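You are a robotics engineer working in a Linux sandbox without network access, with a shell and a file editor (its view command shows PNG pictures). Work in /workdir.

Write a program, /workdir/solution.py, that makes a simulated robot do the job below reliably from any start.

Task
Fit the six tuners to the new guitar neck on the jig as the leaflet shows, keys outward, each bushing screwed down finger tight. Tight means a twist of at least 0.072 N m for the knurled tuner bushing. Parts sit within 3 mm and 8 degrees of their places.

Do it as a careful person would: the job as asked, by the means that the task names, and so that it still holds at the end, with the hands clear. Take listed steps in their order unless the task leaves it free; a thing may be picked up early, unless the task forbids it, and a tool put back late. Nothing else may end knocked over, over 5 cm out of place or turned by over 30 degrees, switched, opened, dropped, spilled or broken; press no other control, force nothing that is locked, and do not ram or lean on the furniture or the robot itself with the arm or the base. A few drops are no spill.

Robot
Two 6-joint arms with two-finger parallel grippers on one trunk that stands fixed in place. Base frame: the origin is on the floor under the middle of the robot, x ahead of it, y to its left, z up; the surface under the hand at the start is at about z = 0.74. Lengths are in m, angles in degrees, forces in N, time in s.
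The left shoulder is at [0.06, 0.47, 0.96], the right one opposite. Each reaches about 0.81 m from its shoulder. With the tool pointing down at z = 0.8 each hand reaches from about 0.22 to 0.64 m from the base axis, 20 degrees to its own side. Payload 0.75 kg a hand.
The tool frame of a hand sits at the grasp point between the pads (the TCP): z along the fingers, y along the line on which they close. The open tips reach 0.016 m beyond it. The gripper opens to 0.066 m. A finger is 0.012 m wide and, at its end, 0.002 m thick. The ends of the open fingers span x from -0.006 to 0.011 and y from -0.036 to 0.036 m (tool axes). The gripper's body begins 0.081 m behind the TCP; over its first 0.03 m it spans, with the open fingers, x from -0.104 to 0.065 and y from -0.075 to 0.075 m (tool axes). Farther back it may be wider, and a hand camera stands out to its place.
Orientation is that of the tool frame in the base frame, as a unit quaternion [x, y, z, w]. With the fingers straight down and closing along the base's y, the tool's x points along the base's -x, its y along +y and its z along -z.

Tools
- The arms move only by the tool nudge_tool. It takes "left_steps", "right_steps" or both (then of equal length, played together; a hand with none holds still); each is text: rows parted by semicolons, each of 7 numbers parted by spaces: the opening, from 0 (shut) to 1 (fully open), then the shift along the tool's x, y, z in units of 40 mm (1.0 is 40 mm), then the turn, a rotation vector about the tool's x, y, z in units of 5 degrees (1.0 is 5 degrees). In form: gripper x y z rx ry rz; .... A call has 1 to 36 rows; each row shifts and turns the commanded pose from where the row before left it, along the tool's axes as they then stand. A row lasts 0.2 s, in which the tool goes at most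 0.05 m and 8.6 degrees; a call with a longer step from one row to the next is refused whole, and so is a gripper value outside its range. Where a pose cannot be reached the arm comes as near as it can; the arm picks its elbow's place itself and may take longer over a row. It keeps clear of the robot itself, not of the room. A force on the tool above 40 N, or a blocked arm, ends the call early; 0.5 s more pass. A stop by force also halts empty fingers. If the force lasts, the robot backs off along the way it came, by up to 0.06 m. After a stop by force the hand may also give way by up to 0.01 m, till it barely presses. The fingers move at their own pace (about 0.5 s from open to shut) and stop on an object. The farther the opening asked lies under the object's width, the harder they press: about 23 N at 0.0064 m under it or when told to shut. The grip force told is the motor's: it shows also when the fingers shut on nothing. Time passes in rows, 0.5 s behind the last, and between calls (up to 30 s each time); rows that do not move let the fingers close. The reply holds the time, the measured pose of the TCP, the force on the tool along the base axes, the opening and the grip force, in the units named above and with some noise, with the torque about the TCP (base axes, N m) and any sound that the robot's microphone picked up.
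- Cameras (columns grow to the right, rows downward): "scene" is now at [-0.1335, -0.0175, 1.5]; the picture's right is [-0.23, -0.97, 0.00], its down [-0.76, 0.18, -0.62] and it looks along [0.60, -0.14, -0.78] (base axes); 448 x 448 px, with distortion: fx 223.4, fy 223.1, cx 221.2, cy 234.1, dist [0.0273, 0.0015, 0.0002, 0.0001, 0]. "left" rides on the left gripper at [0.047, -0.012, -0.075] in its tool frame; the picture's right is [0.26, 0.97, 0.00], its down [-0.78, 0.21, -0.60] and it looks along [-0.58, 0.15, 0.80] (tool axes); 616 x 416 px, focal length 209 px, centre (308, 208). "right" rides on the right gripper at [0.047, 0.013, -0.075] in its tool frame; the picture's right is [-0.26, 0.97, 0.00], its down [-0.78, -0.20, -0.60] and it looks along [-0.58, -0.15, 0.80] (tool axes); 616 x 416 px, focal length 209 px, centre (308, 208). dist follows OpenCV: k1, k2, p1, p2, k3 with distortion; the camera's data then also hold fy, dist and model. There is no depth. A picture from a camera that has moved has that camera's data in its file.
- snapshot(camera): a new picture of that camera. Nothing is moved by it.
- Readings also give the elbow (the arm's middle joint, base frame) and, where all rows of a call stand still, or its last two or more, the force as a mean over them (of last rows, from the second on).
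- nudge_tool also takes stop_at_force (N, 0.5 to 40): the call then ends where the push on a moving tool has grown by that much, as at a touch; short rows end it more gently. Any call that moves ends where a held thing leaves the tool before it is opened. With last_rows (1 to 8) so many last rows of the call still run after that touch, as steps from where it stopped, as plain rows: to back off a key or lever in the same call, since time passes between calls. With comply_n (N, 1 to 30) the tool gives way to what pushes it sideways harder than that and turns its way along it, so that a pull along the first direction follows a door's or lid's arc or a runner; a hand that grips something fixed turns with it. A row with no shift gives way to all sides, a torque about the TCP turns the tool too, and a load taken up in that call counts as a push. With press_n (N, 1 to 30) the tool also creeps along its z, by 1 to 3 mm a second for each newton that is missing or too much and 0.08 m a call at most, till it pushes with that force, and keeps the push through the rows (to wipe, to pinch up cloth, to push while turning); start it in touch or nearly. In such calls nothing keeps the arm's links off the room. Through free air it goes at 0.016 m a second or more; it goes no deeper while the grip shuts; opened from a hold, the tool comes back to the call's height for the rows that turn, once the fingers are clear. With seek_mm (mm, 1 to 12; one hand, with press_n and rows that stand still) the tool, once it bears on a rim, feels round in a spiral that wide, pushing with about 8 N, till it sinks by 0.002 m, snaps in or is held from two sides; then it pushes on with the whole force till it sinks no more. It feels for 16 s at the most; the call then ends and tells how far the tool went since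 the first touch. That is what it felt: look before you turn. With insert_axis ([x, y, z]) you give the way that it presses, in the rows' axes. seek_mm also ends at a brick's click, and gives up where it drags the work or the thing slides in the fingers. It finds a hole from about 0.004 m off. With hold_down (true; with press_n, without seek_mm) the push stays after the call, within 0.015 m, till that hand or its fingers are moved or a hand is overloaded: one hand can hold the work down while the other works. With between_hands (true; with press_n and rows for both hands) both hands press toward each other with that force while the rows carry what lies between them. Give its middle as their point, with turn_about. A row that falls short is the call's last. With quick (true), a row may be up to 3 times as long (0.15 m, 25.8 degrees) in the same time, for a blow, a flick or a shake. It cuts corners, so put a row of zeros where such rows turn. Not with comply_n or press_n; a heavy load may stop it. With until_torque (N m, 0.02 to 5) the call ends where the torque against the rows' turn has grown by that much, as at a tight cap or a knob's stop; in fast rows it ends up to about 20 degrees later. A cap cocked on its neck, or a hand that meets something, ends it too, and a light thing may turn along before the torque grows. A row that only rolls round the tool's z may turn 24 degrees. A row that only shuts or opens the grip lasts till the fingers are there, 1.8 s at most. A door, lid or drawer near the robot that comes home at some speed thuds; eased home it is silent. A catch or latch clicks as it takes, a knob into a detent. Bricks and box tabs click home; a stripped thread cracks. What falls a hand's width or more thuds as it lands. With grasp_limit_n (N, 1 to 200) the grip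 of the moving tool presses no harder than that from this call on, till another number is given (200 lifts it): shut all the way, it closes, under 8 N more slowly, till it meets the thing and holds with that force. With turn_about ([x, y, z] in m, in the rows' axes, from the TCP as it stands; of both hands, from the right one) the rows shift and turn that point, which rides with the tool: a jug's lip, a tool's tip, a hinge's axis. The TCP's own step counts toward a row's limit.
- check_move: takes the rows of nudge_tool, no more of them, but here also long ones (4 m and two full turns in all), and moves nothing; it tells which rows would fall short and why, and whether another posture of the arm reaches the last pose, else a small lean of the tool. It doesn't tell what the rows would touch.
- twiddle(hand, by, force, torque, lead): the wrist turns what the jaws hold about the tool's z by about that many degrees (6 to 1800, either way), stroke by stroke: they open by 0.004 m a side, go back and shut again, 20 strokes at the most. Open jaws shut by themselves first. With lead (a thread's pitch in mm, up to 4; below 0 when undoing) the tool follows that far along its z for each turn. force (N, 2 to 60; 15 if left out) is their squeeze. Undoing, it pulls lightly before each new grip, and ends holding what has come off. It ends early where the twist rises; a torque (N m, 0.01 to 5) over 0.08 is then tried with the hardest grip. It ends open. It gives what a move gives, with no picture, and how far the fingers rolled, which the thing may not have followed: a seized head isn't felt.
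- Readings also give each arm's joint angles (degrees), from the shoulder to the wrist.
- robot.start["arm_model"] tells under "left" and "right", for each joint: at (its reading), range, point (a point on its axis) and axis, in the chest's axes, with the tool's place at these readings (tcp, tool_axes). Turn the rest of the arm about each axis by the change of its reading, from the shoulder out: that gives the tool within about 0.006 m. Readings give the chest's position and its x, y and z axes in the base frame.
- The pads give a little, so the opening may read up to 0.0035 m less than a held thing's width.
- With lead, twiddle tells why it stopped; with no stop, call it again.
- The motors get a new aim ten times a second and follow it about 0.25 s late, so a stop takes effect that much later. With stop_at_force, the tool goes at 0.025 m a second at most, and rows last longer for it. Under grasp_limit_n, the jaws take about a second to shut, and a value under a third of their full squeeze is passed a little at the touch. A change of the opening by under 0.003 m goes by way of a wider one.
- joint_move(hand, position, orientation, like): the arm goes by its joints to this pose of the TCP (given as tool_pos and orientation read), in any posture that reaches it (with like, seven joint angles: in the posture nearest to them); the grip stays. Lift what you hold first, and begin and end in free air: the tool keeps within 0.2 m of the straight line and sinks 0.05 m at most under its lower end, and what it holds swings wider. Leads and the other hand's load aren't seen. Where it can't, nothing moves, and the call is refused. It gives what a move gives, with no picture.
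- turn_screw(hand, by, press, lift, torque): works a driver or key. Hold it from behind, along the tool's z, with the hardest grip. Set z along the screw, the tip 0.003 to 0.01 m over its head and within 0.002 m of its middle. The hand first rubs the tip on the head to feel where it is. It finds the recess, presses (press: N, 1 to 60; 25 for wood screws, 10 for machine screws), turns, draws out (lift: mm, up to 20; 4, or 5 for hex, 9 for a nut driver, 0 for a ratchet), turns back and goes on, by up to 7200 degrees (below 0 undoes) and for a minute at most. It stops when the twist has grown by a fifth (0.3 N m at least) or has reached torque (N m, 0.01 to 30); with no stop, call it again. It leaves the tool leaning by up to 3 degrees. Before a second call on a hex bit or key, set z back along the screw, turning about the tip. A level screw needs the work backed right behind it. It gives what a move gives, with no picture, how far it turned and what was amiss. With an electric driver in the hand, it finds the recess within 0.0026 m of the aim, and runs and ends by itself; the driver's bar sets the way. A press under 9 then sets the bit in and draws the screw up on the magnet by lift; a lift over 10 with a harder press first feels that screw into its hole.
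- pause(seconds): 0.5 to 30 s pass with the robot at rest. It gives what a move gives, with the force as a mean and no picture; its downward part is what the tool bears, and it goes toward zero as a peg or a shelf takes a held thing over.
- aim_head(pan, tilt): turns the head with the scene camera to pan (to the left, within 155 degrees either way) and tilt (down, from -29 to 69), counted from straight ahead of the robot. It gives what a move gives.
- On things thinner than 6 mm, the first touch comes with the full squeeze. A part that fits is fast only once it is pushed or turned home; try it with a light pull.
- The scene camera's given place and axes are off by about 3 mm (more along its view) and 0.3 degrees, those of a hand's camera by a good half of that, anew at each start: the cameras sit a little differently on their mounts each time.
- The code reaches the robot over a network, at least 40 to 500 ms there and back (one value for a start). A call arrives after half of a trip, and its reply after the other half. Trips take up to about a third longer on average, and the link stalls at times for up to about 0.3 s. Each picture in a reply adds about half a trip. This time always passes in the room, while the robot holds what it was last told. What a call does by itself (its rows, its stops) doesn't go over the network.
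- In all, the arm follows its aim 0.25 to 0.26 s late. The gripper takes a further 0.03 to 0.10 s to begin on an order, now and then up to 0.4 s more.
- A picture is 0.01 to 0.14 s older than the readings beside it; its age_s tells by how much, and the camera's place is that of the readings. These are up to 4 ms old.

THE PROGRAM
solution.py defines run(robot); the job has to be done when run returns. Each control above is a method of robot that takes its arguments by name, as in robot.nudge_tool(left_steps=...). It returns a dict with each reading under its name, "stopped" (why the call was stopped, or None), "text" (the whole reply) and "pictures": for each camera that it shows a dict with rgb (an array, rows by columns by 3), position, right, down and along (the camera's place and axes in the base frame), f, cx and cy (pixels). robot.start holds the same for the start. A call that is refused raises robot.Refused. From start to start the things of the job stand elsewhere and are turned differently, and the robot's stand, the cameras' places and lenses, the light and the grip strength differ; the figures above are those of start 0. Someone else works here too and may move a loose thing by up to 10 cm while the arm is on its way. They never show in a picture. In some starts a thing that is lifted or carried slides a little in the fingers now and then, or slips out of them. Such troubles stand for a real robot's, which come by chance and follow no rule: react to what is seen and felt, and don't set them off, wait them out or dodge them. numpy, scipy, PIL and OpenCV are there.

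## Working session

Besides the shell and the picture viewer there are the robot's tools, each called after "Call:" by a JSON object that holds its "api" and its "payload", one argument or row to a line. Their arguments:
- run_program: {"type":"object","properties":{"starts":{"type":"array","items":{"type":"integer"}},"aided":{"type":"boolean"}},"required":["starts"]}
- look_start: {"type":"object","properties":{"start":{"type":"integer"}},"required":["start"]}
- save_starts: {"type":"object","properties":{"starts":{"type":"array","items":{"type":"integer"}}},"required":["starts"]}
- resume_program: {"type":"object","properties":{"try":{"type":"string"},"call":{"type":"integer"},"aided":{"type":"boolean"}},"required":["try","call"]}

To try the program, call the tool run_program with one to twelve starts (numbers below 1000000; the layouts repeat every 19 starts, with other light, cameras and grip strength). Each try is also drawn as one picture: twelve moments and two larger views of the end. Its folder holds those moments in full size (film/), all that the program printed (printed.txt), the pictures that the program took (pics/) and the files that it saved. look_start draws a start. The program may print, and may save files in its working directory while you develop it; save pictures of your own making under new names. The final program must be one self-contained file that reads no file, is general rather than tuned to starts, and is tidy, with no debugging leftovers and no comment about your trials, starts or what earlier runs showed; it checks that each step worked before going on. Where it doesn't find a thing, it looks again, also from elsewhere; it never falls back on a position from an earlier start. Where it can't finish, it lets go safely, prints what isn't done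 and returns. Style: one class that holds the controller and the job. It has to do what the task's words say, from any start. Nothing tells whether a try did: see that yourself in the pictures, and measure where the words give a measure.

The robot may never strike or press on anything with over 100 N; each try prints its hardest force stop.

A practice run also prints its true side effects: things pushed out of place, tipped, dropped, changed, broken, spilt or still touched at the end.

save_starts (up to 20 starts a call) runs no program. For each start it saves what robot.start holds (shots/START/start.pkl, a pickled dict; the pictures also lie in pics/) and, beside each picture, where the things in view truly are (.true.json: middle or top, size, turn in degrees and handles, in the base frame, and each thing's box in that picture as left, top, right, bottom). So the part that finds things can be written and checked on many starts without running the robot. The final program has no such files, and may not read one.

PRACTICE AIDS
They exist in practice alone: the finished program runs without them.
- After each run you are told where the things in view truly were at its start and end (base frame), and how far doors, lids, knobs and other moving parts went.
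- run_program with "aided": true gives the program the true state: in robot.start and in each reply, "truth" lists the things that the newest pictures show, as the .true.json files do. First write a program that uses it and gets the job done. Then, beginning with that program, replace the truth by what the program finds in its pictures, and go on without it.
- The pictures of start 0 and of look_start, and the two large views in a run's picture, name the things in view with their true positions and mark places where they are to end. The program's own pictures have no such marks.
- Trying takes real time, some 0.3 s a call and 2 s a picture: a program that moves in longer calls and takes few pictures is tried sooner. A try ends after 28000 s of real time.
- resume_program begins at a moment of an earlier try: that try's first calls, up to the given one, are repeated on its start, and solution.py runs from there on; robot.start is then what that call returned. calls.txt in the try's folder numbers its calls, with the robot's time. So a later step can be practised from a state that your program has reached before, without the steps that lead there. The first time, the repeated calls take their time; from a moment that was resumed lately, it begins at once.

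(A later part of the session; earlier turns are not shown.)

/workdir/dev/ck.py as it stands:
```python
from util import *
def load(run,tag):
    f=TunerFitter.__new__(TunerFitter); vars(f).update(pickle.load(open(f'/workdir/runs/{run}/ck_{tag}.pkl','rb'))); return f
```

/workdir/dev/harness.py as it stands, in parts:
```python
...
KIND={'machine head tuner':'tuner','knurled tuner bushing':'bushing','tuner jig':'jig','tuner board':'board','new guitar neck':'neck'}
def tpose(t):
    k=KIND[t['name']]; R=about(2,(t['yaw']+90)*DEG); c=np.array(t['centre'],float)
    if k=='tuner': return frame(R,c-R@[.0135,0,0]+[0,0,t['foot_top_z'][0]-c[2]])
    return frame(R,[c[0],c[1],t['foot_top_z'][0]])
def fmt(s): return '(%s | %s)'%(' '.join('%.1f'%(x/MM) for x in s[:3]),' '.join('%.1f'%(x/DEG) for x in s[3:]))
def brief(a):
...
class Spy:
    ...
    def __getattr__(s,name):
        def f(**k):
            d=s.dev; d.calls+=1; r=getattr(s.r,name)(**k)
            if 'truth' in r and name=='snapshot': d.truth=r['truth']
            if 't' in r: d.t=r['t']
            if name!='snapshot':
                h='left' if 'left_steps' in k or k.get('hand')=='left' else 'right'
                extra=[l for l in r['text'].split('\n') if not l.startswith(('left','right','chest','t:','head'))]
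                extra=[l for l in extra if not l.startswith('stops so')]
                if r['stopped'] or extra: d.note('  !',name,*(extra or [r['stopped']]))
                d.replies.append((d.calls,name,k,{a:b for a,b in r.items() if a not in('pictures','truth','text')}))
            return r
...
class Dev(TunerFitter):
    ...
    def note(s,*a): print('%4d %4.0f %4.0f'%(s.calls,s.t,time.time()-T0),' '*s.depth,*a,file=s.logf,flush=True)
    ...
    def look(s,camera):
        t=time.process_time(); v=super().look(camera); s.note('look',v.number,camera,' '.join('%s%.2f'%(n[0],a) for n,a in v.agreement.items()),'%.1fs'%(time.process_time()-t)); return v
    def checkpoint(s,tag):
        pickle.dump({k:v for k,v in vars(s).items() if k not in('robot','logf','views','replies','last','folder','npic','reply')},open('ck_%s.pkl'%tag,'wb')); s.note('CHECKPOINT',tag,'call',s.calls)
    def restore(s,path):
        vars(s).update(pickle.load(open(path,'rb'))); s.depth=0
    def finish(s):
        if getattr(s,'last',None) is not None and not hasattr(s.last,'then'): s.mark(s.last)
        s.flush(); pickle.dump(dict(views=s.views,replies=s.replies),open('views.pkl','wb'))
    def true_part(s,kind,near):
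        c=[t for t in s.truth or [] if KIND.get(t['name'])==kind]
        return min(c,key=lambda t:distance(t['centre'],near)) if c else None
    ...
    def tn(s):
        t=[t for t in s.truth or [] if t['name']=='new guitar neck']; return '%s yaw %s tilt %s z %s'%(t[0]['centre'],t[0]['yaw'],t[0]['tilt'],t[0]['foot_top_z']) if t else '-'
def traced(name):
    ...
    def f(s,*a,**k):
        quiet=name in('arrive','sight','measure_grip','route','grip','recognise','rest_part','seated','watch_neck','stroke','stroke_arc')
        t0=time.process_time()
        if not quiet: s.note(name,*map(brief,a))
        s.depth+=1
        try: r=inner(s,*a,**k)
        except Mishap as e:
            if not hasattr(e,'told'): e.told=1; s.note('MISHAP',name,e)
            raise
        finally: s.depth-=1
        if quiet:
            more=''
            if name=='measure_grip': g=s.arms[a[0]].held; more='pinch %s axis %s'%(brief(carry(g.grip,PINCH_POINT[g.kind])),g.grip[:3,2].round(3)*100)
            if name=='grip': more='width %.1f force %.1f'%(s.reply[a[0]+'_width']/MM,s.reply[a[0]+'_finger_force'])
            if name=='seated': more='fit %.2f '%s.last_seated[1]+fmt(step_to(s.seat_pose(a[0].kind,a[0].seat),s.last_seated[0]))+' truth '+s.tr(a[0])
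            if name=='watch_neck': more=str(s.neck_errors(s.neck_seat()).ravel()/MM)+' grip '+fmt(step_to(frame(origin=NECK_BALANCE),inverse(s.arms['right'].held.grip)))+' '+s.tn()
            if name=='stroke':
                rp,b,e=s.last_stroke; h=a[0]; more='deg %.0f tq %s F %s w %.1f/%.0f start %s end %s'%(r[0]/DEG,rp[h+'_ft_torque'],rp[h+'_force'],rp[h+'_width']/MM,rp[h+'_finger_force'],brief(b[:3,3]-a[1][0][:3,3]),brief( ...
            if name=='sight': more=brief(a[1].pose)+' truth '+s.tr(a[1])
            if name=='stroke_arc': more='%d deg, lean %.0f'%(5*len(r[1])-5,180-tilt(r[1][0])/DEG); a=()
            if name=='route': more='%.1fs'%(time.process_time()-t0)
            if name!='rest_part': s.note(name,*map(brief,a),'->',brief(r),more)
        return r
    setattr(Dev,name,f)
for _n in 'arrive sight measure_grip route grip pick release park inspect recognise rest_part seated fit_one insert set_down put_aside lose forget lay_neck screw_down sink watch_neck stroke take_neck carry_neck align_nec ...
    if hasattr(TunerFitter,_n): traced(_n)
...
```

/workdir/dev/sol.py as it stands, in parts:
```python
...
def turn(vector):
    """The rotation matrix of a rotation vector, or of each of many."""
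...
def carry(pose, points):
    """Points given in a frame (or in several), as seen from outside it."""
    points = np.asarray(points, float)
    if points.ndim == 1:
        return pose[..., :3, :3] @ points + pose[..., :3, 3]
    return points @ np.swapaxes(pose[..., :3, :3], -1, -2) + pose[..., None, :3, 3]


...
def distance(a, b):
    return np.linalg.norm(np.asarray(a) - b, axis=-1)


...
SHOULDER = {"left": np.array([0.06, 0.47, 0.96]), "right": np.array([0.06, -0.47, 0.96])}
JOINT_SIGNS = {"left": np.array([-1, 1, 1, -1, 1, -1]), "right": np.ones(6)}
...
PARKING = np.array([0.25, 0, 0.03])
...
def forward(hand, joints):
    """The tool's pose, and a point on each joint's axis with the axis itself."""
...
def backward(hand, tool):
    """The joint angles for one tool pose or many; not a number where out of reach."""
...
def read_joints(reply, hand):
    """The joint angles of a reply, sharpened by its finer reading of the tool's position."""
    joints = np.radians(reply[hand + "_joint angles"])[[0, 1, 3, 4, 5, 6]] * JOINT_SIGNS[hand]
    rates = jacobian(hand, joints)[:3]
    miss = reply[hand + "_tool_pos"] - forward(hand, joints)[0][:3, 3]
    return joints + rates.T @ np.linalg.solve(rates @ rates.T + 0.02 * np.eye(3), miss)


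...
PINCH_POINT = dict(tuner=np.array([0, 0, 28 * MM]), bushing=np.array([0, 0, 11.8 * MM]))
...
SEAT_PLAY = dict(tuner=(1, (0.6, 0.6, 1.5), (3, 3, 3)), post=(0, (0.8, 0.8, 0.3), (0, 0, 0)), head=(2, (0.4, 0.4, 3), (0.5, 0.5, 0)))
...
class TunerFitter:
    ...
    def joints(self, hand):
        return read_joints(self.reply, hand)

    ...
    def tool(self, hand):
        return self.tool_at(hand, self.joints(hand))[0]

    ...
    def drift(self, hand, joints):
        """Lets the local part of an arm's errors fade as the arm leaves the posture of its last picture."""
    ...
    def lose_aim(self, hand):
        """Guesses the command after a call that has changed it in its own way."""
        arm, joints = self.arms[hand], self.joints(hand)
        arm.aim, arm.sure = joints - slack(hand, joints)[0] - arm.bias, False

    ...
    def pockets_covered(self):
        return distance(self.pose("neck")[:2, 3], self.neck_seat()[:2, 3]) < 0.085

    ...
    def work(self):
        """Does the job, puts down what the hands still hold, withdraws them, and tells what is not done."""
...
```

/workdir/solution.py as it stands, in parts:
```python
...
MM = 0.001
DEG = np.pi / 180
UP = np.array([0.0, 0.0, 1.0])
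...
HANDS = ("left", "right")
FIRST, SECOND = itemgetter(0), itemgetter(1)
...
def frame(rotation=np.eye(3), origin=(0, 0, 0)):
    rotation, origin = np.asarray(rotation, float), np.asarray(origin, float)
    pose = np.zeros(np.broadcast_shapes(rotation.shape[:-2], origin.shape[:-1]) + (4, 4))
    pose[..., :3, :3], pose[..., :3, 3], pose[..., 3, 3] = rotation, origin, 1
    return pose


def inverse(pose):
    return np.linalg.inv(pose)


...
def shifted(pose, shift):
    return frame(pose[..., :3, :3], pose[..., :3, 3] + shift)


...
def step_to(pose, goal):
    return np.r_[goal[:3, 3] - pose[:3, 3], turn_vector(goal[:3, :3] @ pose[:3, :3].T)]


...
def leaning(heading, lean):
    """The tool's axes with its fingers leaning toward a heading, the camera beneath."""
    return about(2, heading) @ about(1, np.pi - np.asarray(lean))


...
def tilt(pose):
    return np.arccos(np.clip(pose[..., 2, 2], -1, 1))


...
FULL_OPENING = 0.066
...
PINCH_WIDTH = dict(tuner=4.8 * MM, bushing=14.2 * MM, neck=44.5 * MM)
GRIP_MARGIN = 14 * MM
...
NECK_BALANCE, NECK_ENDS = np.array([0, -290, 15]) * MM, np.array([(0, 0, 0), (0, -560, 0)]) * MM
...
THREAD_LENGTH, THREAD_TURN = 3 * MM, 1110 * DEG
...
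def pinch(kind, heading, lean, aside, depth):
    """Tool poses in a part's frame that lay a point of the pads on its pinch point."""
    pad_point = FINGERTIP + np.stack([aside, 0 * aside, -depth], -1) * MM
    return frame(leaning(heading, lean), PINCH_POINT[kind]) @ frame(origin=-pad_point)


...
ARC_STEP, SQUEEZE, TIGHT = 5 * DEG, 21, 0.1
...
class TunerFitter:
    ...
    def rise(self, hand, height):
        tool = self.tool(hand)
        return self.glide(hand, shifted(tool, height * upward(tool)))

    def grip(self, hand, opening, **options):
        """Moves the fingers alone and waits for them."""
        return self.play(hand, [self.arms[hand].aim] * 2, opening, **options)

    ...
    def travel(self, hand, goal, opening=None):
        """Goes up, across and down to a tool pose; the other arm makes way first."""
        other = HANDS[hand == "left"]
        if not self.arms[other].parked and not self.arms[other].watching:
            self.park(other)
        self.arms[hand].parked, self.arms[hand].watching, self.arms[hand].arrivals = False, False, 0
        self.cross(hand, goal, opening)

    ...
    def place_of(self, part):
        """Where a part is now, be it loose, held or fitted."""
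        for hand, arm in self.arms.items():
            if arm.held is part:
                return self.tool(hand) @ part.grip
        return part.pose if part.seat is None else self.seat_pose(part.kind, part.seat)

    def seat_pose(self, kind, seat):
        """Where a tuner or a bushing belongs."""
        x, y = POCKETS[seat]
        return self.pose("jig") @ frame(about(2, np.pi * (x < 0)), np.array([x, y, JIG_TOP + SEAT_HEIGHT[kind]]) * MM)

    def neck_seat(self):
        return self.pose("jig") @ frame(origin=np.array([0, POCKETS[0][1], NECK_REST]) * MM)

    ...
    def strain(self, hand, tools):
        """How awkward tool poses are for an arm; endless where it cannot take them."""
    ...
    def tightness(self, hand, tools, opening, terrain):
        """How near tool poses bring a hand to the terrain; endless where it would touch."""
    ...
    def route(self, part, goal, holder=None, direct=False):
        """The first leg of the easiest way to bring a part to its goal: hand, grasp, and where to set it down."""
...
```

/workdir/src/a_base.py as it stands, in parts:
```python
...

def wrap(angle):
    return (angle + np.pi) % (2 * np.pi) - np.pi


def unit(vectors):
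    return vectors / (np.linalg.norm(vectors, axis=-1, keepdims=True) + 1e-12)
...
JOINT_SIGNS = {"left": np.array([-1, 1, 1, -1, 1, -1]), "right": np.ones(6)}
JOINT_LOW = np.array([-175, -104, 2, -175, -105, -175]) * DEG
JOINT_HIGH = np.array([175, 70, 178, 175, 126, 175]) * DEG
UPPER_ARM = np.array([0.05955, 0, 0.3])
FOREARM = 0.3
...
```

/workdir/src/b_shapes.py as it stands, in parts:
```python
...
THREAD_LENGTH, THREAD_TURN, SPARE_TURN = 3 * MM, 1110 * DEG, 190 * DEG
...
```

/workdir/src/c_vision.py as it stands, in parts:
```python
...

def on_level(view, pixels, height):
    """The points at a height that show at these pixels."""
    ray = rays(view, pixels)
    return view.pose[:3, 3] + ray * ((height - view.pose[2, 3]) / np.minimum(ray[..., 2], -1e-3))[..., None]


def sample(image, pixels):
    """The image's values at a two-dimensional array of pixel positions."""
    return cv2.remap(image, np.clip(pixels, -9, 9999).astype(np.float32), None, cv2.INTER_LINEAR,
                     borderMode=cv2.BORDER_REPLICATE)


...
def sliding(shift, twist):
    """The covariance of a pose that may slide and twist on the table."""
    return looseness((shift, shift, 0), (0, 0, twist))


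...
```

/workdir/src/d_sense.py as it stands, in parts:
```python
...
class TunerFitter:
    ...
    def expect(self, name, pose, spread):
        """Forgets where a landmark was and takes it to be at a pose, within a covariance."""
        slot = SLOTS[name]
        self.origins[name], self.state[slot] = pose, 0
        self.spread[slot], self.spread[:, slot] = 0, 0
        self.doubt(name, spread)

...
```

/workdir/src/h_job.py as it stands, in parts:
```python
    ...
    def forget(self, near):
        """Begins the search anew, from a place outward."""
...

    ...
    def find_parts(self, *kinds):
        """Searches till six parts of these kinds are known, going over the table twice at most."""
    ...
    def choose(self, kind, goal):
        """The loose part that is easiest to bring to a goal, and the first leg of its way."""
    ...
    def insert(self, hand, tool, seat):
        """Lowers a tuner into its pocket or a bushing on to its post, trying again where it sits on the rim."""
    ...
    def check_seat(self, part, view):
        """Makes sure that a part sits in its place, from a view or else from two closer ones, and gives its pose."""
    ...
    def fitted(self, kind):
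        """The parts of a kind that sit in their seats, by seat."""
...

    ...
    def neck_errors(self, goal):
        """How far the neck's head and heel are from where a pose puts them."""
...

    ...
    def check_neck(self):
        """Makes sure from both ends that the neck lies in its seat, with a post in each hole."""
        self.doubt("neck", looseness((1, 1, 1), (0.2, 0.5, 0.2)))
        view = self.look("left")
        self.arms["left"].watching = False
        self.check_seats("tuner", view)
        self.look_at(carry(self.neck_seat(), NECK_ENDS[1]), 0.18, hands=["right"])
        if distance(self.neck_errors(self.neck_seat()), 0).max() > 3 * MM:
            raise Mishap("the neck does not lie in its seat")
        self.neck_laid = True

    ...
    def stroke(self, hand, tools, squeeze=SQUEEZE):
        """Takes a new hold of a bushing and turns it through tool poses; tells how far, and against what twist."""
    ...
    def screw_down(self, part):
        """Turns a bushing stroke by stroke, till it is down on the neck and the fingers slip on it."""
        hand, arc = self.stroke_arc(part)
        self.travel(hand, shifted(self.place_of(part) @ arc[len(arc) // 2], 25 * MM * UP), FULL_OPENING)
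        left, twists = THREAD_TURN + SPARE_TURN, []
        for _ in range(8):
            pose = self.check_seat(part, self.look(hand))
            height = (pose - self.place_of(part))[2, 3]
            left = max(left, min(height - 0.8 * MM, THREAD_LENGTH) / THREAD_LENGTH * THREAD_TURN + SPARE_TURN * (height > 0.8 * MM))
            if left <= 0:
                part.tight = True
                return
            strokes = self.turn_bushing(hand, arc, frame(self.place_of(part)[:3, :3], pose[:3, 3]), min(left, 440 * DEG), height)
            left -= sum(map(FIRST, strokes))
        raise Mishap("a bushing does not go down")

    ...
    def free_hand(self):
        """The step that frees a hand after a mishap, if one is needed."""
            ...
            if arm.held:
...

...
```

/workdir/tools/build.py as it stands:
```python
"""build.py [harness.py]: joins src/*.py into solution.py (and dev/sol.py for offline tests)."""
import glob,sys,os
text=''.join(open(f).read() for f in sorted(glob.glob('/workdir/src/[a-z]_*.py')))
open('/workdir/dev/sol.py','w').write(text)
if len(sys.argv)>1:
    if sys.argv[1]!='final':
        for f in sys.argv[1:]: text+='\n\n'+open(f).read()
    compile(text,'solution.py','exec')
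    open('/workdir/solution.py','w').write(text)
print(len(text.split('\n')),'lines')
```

```bash
cd /workdir; python - <<'E'
import sys; sys.path.insert(0,'/workdir/tools'); from sub import sub
sub('h_job.py',
(('''        left, twists = THREAD_TURN''','''            if left <= 0:'''),'''        left = THREAD_TURN + SPARE_TURN
        for slack in np.array([0.8, 0.8, 0.8, 0.8, 1, 1.2, 1.5, 1.8]) * MM:
            pose = self.check_seat(part, self.look(hand))
            height = (pose - self.place_of(part))[2, 3]
            if height > slack:
                left = max(left, min((height - slack) / THREAD_LENGTH, 1) * THREAD_TURN + SPARE_TURN)
'''))
s=open('/workdir/dev/harness.py').read()
s=s.replace("""        pickle.dump({k:v for k,v in vars(s).items() if k not in('robot','logf','views','replies','last','folder','npic','reply')},open('ck_%s.pkl'%tag,'wb')); s.note('CHECKPOINT',tag,'call',s.calls)""",
"""        D={k:v for k,v in vars(s).items() if k not in('robot','logf','views','replies','last','folder','npic','reply','search','last_stroke')}
        pickle.dump(D,open('ck_%s.pkl'%tag,'wb')); s.note('CHECKPOINT',tag,'call',s.calls)
    def complain(s,e):
        if not isinstance(e,Mishap): s.note('CRASH',traceback.format_exc())
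        s.note('COMPLAIN',e); super().complain(e)
    def attempt(s,step):
        r=super().attempt(step); s.checkpoint(str(s.calls)); s.finish(); return r""")
s=s.replace("vars(s).update(pickle.load(open(path,'rb'))); s.depth=0","vars(s).update(pickle.load(open(path,'rb'))); s.depth=0; s.forget(s.pose('board')[:3,3])")
s=s.replace("if 'truth' in r and name=='snapshot'","if 'truth' in r")
s=s.replace("h=a[0]; more='deg %.0f tq %s F %s w %.1f/%.0f start %s end %s'%(r[0]/DEG,rp[h+'_ft_torque'],rp[h+'_force'],rp[h+'_width']/MM,rp[h+'_finger_force'],brief(b[:3,3]-a[1][0][:3,3]),brief(e[:3,3]-a[1][-1][:3,3])); a=a[:1]",
"h=a[0]; t=s.true_part('bushing',e[:3,3]); more='deg %.0f tq %.2f w %.1f/%.0f start %s end %s yaw %s z %s'%(r[0]/DEG,r[1],rp[h+'_width']/MM,rp[h+'_finger_force'],brief(b[:3,3]-a[1][0][:3,3]),brief(e[:3,3]-a[1][-1][:3,3]),t and t['yaw'],t and t['foot_top_z'][0]); a=a[:1]; r=''")
s=s.replace("(5*len(r[1])-5,180","(ARC_STEP/DEG*(len(r[1])-1),180")
s=s.replace("more=str(s.neck_errors(s.neck_seat()).ravel()/MM)+' grip '+fmt(step_to(frame(origin=NECK_BALANCE),inverse(s.arms['right'].held.grip)))+' '+s.tn()","more=str((s.neck_errors(s.neck_seat()).ravel()/MM).round(1))+' hold '+fmt(step_to(frame(leaning(90*DEG,0),NECK_BALANCE),inverse(s.arms['right'].held.grip)))+' '+s.tn()")
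s=s.replace("return_neck stroke_arc'","return_neck stroke_arc uncover_pockets get_bearings inspect_work'")
open('/workdir/dev/harness.py','w').write(s)
E
cat > dev/x12.py <<'E'
def hardest(s,kind,goal):
    s.find_parts(kind)
    loose=sorted((p for p in s.parts if p.kind==kind and p.seat is None),key=lambda p:-tilt(p.pose))
    if tilt(loose[0].pose)>10*DEG and s.setbacks<4: return loose[0],s.route(loose[0],goal)
    return TunerFitter.choose(s,kind,goal)
Dev.choose=hardest
def until(d,done,step):
    while not done():
        if d.attempt(d.free_hand() or step()) and done(): d.setbacks=0
def arc_at(d,part,lean,steps=5):
    terrain, seat, choices = d.terrain(part), d.seat_pose("bushing", part.seat), []
    headings = np.arange(0, -540, -ARC_STEP / DEG) * DEG; lean=lean*DEG
    aside = np.full(len(headings), np.clip(lean / (8 * DEG), -3.8, 3.8))
    depth = (2.4 - (5 - abs(aside)) * abs(np.sin(lean))) / np.cos(lean)
    arc = pinch("bushing", headings, lean, aside, depth)
    for hand in HANDS:
        costs = d.strain(hand, seat @ arc); able = np.isfinite(costs)
        costs[able] += d.tightness(hand, seat @ arc[able], PINCH_WIDTH["bushing"] + GRIP_MARGIN, terrain)
        worst = np.lib.stride_tricks.sliding_window_view(costs, steps + 1).max(1)
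        choices.append((worst.min(), hand, arc[worst.argmin():][:steps + 1]))
    return min(choices,key=FIRST)
def experiment(d):
    d.patience=10
    until(d,lambda:d.oriented,lambda:d.get_bearings)
    for seat in (0,5): until(d,lambda:seat in d.fitted('tuner'),lambda:partial(d.fit_one,'tuner',seat))
    until(d,lambda:d.neck_laid,lambda:d.uncover_pockets if d.pockets_covered() else d.lay_neck)
    for seat in (0,5): until(d,lambda:seat in d.fitted('bushing'),lambda:partial(d.fit_one,'bushing',seat))
    part=d.fitted('bushing')[5]
    d.attempt(partial(d.screw_down,part))
    if d.t>1500: return
    low=[l for l in (0,12,22,30,37) if np.isfinite(arc_at(d,part,l)[0])][0]
    for lean in (low,48):
        cost,hand,arc=arc_at(d,part,lean); d.note('LEAN',lean,cost,hand)
        if not np.isfinite(cost): continue
        d.travel(hand, shifted(d.place_of(part) @ arc[len(arc) // 2], 25 * MM * UP), FULL_OPENING)
        pose=frame(d.place_of(part)[:3,:3],d.check_seat(part,d.look(hand))[:3,3])
        for _ in range(2): d.stroke(hand,(pose@arc)[::-1],200)
        for squeeze in (10,10,10,15,15,21,21,200,200,200):
            d.stroke(hand,pose@arc,squeeze); t=d.true_part('tuner',d.seat_pose('tuner',5)[:3,3]); d.note('CAL',lean,squeeze,d.reply[hand+'_finger_force'],d.true_part('bushing',pose[:3,3])['yaw'],t and t['yaw'],d.reply[hand+'_ft_torque'][2])
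        d.grip(hand, PINCH_WIDTH["bushing"] + GRIP_MARGIN); d.rise(hand, 25 * MM)
E
python tools/build.py dev/harness.py dev/x12.py; python -m pyflakes solution.py 2>&1 | head; cat dev/replay.py | head -30
```

```text
2272 lines
python3.13: No module named pyflakes
from util import *
import sys
class Replay:
    def __init__(s,run):
        s.R=Run(run); s.dir=f'/workdir/runs/{run}/pics/'; s.n=1
        s.start=dict(s.R.replies[0][3]); s.start['pictures']={}
        k=int(run.split('start')[1])
        for h in HANDS:
            j=read_joints(s.start,h); p=s.pic(s.dir+f'000_{h}.png'); s.start['pictures'][h]=p
    def pic(s,f):
        d=json.load(open(f[:-4]+'.json')); d['rgb']=cv2.imread(f)[...,::-1]; return d
    def snapshot(s,camera): return dict(pictures={camera:s.pic(s.R.files[s.n-1])})
    def goto(s,f,n):
        s.n=n; c=int(s.R.files[n-1].split('/')[-1].split('_')[0]); f.reply=[r for r in s.R.replies if r[0]<c][-1][3]
    def fitter(s,run):
        f=TunerFitter(s); old=pickle.load(open(f'/workdir/runs/{run}/ck_survey.pkl','rb'))
        for h in HANDS: f.arms[h].mount=old['arms'][h].mount
        s.goto(f,1); f.find_landmarks(); return f
def true_marks(R):
    T={}
    for v in R.views.values():
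        for t in v['truth'] or []:
            if KIND.get(t['name']) in LANDMARKS: T[KIND[t['name']]]=tpose(t)
    return T
if __name__=='__main__':
    run=sys.argv[1]; r=Replay(run); f=r.fitter(run); T=true_marks(r.R)
    for n in range(2,len(r.R.views)+1):
        r.goto(f,n); v=f.snapshot(r.R.views[n]['camera']); p=v.pose.copy(); f.drift(v.camera,v.joints); b=[f.blur(v,m) for m in LANDMARKS]; f.register(v)
        G=f.pose('jig')@inverse(T['jig'])
        print(n,v.camera[0],(v.joints/DEG).round().astype(int),'innov',fmt(step_to(p,v.pose)),'blur',np.round(b,1),' '.join('%s%.2f'%(m[0],a) for m,a in v.agreement.items()),'board',np.round(step_to(G@T['board'],f.pose('board'))[[0,1,5]]/[MM,MM,DEG],1))
```

```bash
cd /workdir; cat > tools/lint.py <<'E'
"""Undefined and unused names, unknown self.methods, long lines."""
import ast,sys,builtins,symtable,re
p=sys.argv[1]; src=open(p).read(); tree=ast.parse(src); top=symtable.symtable(src,p,'exec')
defined={s.get_name() for s in top.get_symbols() if s.is_assigned() or s.is_imported() or s.is_namespace()}; used=set()
def walk(t):
    for s in t.get_symbols():
        if s.is_referenced() and (s.is_global() or t is top):
            used.add(s.get_name())
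            if s.get_name() not in defined and not hasattr(builtins,s.get_name()): print('undefined',s.get_name(),'in',t.get_name())
        if t.get_type()=='function' and s.is_local() and not s.is_referenced() and s.get_name() not in('_','self','s') and not any(s.get_name() in [x.get_name() for x in c.get_symbols()] for c in t.get_children()): print('unused local',s.get_name(),'in',t.get_name())
    for c in t.get_children(): walk(c)
walk(top); print('unused globals',sorted(defined-used))
for c in [n for n in tree.body if isinstance(n,ast.ClassDef) and n.name=='TunerFitter']:
    meths={f.name for f in c.body if isinstance(f,ast.FunctionDef)}
    at=[n for n in ast.walk(c) if isinstance(n,ast.Attribute) and isinstance(n.value,ast.Name) and n.value.id=='self']
    st={n.attr for n in at if isinstance(n.ctx,ast.Store)}; ld={n.attr for n in at if isinstance(n.ctx,ast.Load)}
    print('unknown attrs',ld-st-meths,'unused',(meths|st)-ld)
print('long lines',sum(len(l)>120 for l in src.split('\n')))
E
python tools/lint.py dev/sol.py
cat > dev/mock.py <<'E'
"""Runs the job's control flow against ideal kinematics with stubbed vision, from a ck_parts checkpoint."""
import sys,os; os.makedirs('/tmp/mock',exist_ok=True)
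from ck import *
exec(open('/workdir/dev/harness.py').read().replace('def fmt','def fmt_').replace('fmt(','fmt_(').replace('def tpose','def tpose_'))
from scipy.spatial.transform import Rotation
class Robot:
    class Refused(Exception): pass
    def __init__(s): s.q={h:backward(h,frame(leaning(0,0),SHOULDER[h]+PARKING)) for h in HANDS}; s.w={h:.066 for h in HANDS}; s.t=0; s.start=s.read()
    def read(s):
        r=dict(t=s.t,stopped=None,text='')
        for h in HANDS:
            j=s.q[h]+slack(h,s.q[h])[0]; r[h+'_joint angles']=np.insert(j*JOINT_SIGNS[h]/DEG,2,0); r[h+'_tool_pos']=forward(h,j)[0][:3,3]
            r[h+'_width']=s.w[h]; r[h+'_finger_force']=0; r[h+'_ft_torque']=[0,0,0]; r[h+'_force']=[0,0,0]
        return r
    def joint_move(s,hand,position,orientation,like): s.q[hand]=np.delete(like,2)*DEG*JOINT_SIGNS[hand]; s.t+=1.2; return s.read()
    def aim_head(s,**k): return s.read()
    def nudge_tool(s,left_steps=None,right_steps=None,**k):
        h='left' if left_steps else 'right'; T=forward(h,s.q[h])[0]
        for row in (left_steps or right_steps).split(';'):
            v=np.array(row.split(),float); assert 0<=v[0]<=1 and np.linalg.norm(v[1:4])*40<50 and np.linalg.norm(v[4:])*5<8.6,row
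            T=T@frame(turn(v[4:]*5*DEG),v[1:4]*.04); s.t+=.2
            if v[0]==0 and s.w[h]>0:
                p=s.f.tool(h)[:3,3]; near=min(s.f.parts,key=lambda a:distance(carry(s.f.place_of(a),PINCH_POINT[a.kind]),p))
                if s.f.arms[h].held is None: s.w[h]=PINCH_WIDTH[near.kind if distance(s.f.place_of(near)[:3,3],p)<.05 else 'neck']
            elif v[0]: s.w[h]=v[0]*.066
        s.q[h]=backward(h,T); s.t+=.9; return s.read()
class Mock(Dev):
    def look(s,c): s.drift(c,s.joints(c)); return Record(camera=c,agreement=dict(jig=.8,neck=.8,board=.9),pose=s.tool(c),tool=s.tool(c),hidden=np.zeros((9,9),np.uint8))
    snapshot=lambda s,c: None
    def scan(s,v): pass
    def screen(s,*a): pass
    def seek_landmark(s,*a): pass
    def finish(s): pass
    def checkpoint(s,t): pass
    def follow_lead(s): return False
    def rest_part(s,views,kind,pose,floor): return pose,.9
    def match_part(s,views,name,pose,spread): return shifted(pose,-SEAT_PLAY[name][0]*MM*UP),.9
    def measure_grip(s,*a): return .9
if __name__=='__main__':
  for run in sys.argv[1:]:
    os.chdir('/tmp/mock'); old=load(run,'parts') if '/' not in run else load(*run.split('/')); r=Robot(); f=Mock.__new__(Mock); vars(f).update(vars(old)); r.f=f
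    f.calls=0;f.t=0;f.views=[];f.replies=[];f.truth=None;f.depth=0;f.logf=open('/tmp/mock/%s.txt'%run.replace('/','_'),'w'); f.robot=Spy(r,f); f.reply=r.start
    f.oriented,f.inspected,f.patience,f.setbacks=True,False,10,0; f.forget(f.pose('board')[:3,3])
    for h in HANDS: f.lose_aim(h); f.arms[h].bias[:]=0
    t=time.process_time(); f.work(); print(run,'sim %.0f cpu %.0f calls %d'%(r.t,time.process_time()-t,f.calls))
E
cd dev; timeout 550 python mock.py 019_start38 019_start44
```

```text
unused local hand in in_rows
unused local arc in rounded
unused local chosen in some
unused local y in jig_shape
unused local spacing in skin
unused local cube in arm_blocks
unused local tuner in grasp_set
unused local .0 in genexpr
unused local .0 in genexpr
unused local doubled in edge_maps
unused local .0 in genexpr
unused local .0 in genexpr
unused local .0 in genexpr
unused local unseen in oddness
unused local .0 in genexpr
unused local spread in blur
unused local .0 in genexpr
unused local hand in line
unused local sag in arrive
unused local .0 in genexpr
unused local .0 in genexpr
unused local .0 in genexpr
unused local without in terrain
unused local parts in terrain
unused local .0 in genexpr
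unused local .0 in genexpr
unused local poses in stops
unused local terrain in tables
unused local .0 in genexpr
unused local .0 in genexpr
unused local .0 in genexpr
unused local .0 in genexpr
unused local .0 in genexpr
unused local .0 in genexpr
unused local height in put_aside
unused local .0 in genexpr
unused local kind in fitted
unused local .0 in genexpr
unused local .0 in genexpr
unused local .0 in genexpr
unused local .0 in genexpr
unused local .0 in genexpr
unused globals ['JOINT_HIGH', 'JOINT_LOW', 'grasp_set', 'gripper_shape', 'on_level', 'run', 'wrap']
unknown attrs set() unused {'last_seated', 'last_stroke', 'work', '__init__'}
long lines 44
Mishap: the neck does not lie in its seat.
Mishap: the neck does not lie in its seat.
Mishap: the neck does not lie in its seat.
Mishap: the neck does not lie in its seat.
Mishap: the neck does not lie in its seat.
Mishap: the neck does not lie in its seat.
Mishap: the neck does not lie in its seat.
Mishap: the neck does not lie in its seat.
Mishap: the neck does not lie in its seat.
Mishap: the neck does not lie in its seat.
Mishap: the neck does not lie in its seat.
Not finished: 6 tuners fitted, 0 necks laid, 0 bushings put on, 0 bushings tight
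019_start38 sim 1168 cpu 66 calls 580
Mishap: the neck does not lie in its seat.
Mishap: the neck does not lie in its seat.
Mishap: the neck does not lie in its seat.
Mishap: the neck does not lie in its seat.
Mishap: the neck does not lie in its seat.
Mishap: the neck does not lie in its seat.
Mishap: the neck does not lie in its seat.
Mishap: the neck does not lie in its seat.
Mishap: the neck does not lie in its seat.
Mishap: the neck does not lie in its seat.
Mishap: the neck does not lie in its seat.
Not finished: 6 tuners fitted, 0 necks laid, 0 bushings put on, 0 bushings tight
019_start44 sim 1245 cpu 86 calls 618
```

```bash
cd /workdir; grep -h "NECK" runs/02[01]_*/log.txt; python - <<'E'
import sys; sys.path.insert(0,'/workdir/tools'); from sub import sub
sub('h_job.py',('''        if distance(self.neck_errors(self.neck_seat()), 0).max() > 3 * MM:
''','''        errors = self.neck_errors(self.neck_seat())
        if distance(errors.mean(0), 0) > 2.7 * MM or errors[:, 2].max() > 3.5 * MM:
'''))
sub('a_base.py',('''JOINT_LOW = np.array([-175, -104, 2, -175, -105, -175]) * DEG
JOINT_HIGH = np.array([175, 70, 178, 175, 126, 175]) * DEG
''',''),('''def wrap(angle):
    return (angle + np.pi) % (2 * np.pi) - np.pi


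''',''))
sub('c_vision.py',(('def on_level(','def sample('),''))
s=open('/workdir/dev/mock.py').read()
s=s.replace("    def measure_grip(s,*a): return .9\n","    def measure_grip(s,*a): return .9\n    def check_neck(s): s.expect('neck',s.neck_seat(),sliding(1,.1)); super().check_neck()\n")
open('/workdir/dev/mock.py','w').write(s)
s=open('/workdir/tools/lint.py').read()
s=s.replace("        if t.get_type()=='function' and s.is_local()","        if 0 and s.is_local()")
open('/workdir/tools/lint.py','w').write(s)
E
python tools/build.py; cd dev; export OMP_NUM_THREADS=1 OPENBLAS_NUM_THREADS=1; (timeout 550 python mock.py 019_start38 019_start47 > /tmp/a.txt 2>&1 &  timeout 550 python mock.py 019_start44 019_start52 > /tmp/b.txt 2>&1; wait); cat /tmp/a.txt /tmp/b.txt
```

```text
 315  575  404  NECK [ 0.07  0.61  1.02  0.36  0.62 -0.18] [0.595, -0.237, 0.781] yaw -90.0 tilt 0 z [0.767, 0.795]
 419  651  482  NECK [-0.09 -0.3   1.41  1.69 -0.3  -0.55] [0.545, -0.288, 0.781] yaw -90.0 tilt 0 z [0.767, 0.795]
2105 lines
Traceback (most recent call last):
  File "/workdir/dev/mock.py", line 46, in <module>
    t=time.process_time(); f.work(); print(run,'sim %.0f cpu %.0f calls %d'%(r.t,time.process_time()-t,f.calls))
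                           ~~~~~~^^
  File "/workdir/dev/sol.py", line 2081, in work
    self.attempt(step)
    ~~~~~~~~~~~~^^^^^^
  File "<string>", line 67, in attempt
  File "/workdir/dev/sol.py", line 2070, in attempt
    step()
    ~~~~^^
  File "<string>", line 87, in f
  File "/workdir/dev/sol.py", line 2023, in screw_down
    strokes = self.turn_bushing(hand, arc, frame(self.place_of(part)[:3, :3], pose[:3, 3]), min(left, 440 * DEG), height)
  File "/workdir/dev/sol.py", line 2003, in turn_bushing
    drop = min(THREAD_LENGTH * sum(map(FIRST, strokes)) / THREAD_TURN, max(height, 0))
                               ~~~^^^^^^^^^^^^^^^^^^^^^
IndexError: string index out of range
Traceback (most recent call last):
  File "/workdir/dev/mock.py", line 46, in <module>
    t=time.process_time(); f.work(); print(run,'sim %.0f cpu %.0f calls %d'%(r.t,time.process_time()-t,f.calls))
                           ~~~~~~^^
  File "/workdir/dev/sol.py", line 2081, in work
    self.attempt(step)
    ~~~~~~~~~~~~^^^^^^
  File "<string>", line 67, in attempt
  File "/workdir/dev/sol.py", line 2070, in attempt
    step()
    ~~~~^^
  File "<string>", line 87, in f
  File "/workdir/dev/sol.py", line 2023, in screw_down
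    strokes = self.turn_bushing(hand, arc, frame(self.place_of(part)[:3, :3], pose[:3, 3]), min(left, 440 * DEG), height)
  File "/workdir/dev/sol.py", line 2003, in turn_bushing
    drop = min(THREAD_LENGTH * sum(map(FIRST, strokes)) / THREAD_TURN, max(height, 0))
                               ~~~^^^^^^^^^^^^^^^^^^^^^
IndexError: string index out of range
```

```bash
cd /workdir; python - <<'E'
s=open('/workdir/dev/harness.py').read()
s=s.replace("a=a[:1]; r=''","a=a[:1]").replace("'->',brief(r),more)","'->',brief(r) if name!='stroke' else '',more)")
open('/workdir/dev/harness.py','w').write(s)
E
cd dev; export OMP_NUM_THREADS=1 OPENBLAS_NUM_THREADS=1; (timeout 550 python mock.py 019_start38 019_start47 > /tmp/a.txt 2>&1 &  timeout 550 python mock.py 019_start44 019_start52 > /tmp/b.txt 2>&1; wait); cat /tmp/a.txt /tmp/b.txt; grep "stroke_arc\|MISHAP" /tmp/mock/019_start44.txt | grep -v "no way" | head -20; grep -A12 "screw_down" /tmp/mock/019_start44.txt | head -14 | cut -c1-150
```

```text
Done: the six tuners are fitted and their bushings are tight.
019_start38 sim 1400 cpu 75 calls 631
Done: the six tuners are fitted and their bushings are tight.
019_start47 sim 1438 cpu 155 calls 707
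Done: the six tuners are fitted and their bushings are tight.
019_start44 sim 1636 cpu 109 calls 829
Done: the six tuners are fitted and their bushings are tight.
019_start52 sim 1542 cpu 54 calls 754
 190  315   28   stroke_arc -> [left map] 49 deg, lean 48
 294  520   37   stroke_arc -> [right map] 35 deg, lean 48
 455  816   59   stroke_arc -> [right map] 63 deg, lean 48
 548 1013   65   stroke_arc -> [left map] 63 deg, lean 43
 638 1205   73   stroke_arc -> [right map] 56 deg, lean 43
 756 1459  105   stroke_arc -> [right map] 63 deg, lean 37
 190  315   28  screw_down bushing@[616  28 786]/0
 190  315   28   stroke_arc -> [left map] 49 deg, lean 48
 191  317   28     ! nudge_tool 
 191  317   28   seated bushing@[616  28 786]/0 namespace(camera='left', agreement={'jig': 0.8, 'neck': 0.8, -> [616  28 779]/180 fit 0.90 (0.0 0.0 0.
 192  319   28       ! nudge_tool 
 193  320   28       ! joint_move 
 193  320   28    arrive left [611  29 806]/48 [[-0.67  1.01  0.99 -0.12  0.32  0.26] [-0.7   1.01  0.99  0.24  0.32 -0.19] [-0.74  1.02  0.96  0.54  
 194  323   28      ! nudge_tool 
 194  323   28   stroke left ->  deg 49 tq 0.00 w 14.2/0 start [4.3 0.6 5.1] end [-0.3 -0.  -0.9] yaw None z None
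 195  325   28       ! nudge_tool 
 196  326   28       ! joint_move 
 196  326   28    arrive left [611  29 806]/48 [[-0.57  1.09  0.82 -0.67  0.6   1.05] [-0.6   1.05  0.91 -0.58  0.48  0.89] [-0.64  1.02  0.96 -0.41  
 197  329   29      ! nudge_tool 
--
```

```bash
cd /workdir; python - <<'E'
s=open('/workdir/dev/harness.py').read()
s=s.replace("            if name=='stroke':\n","            if name=='arrive': a=a[:2]\n            if name=='stroke':\n")
open('/workdir/dev/harness.py','w').write(s)
E
python tools/build.py dev/harness.py dev/x12.py
```

```text
2262 lines
```

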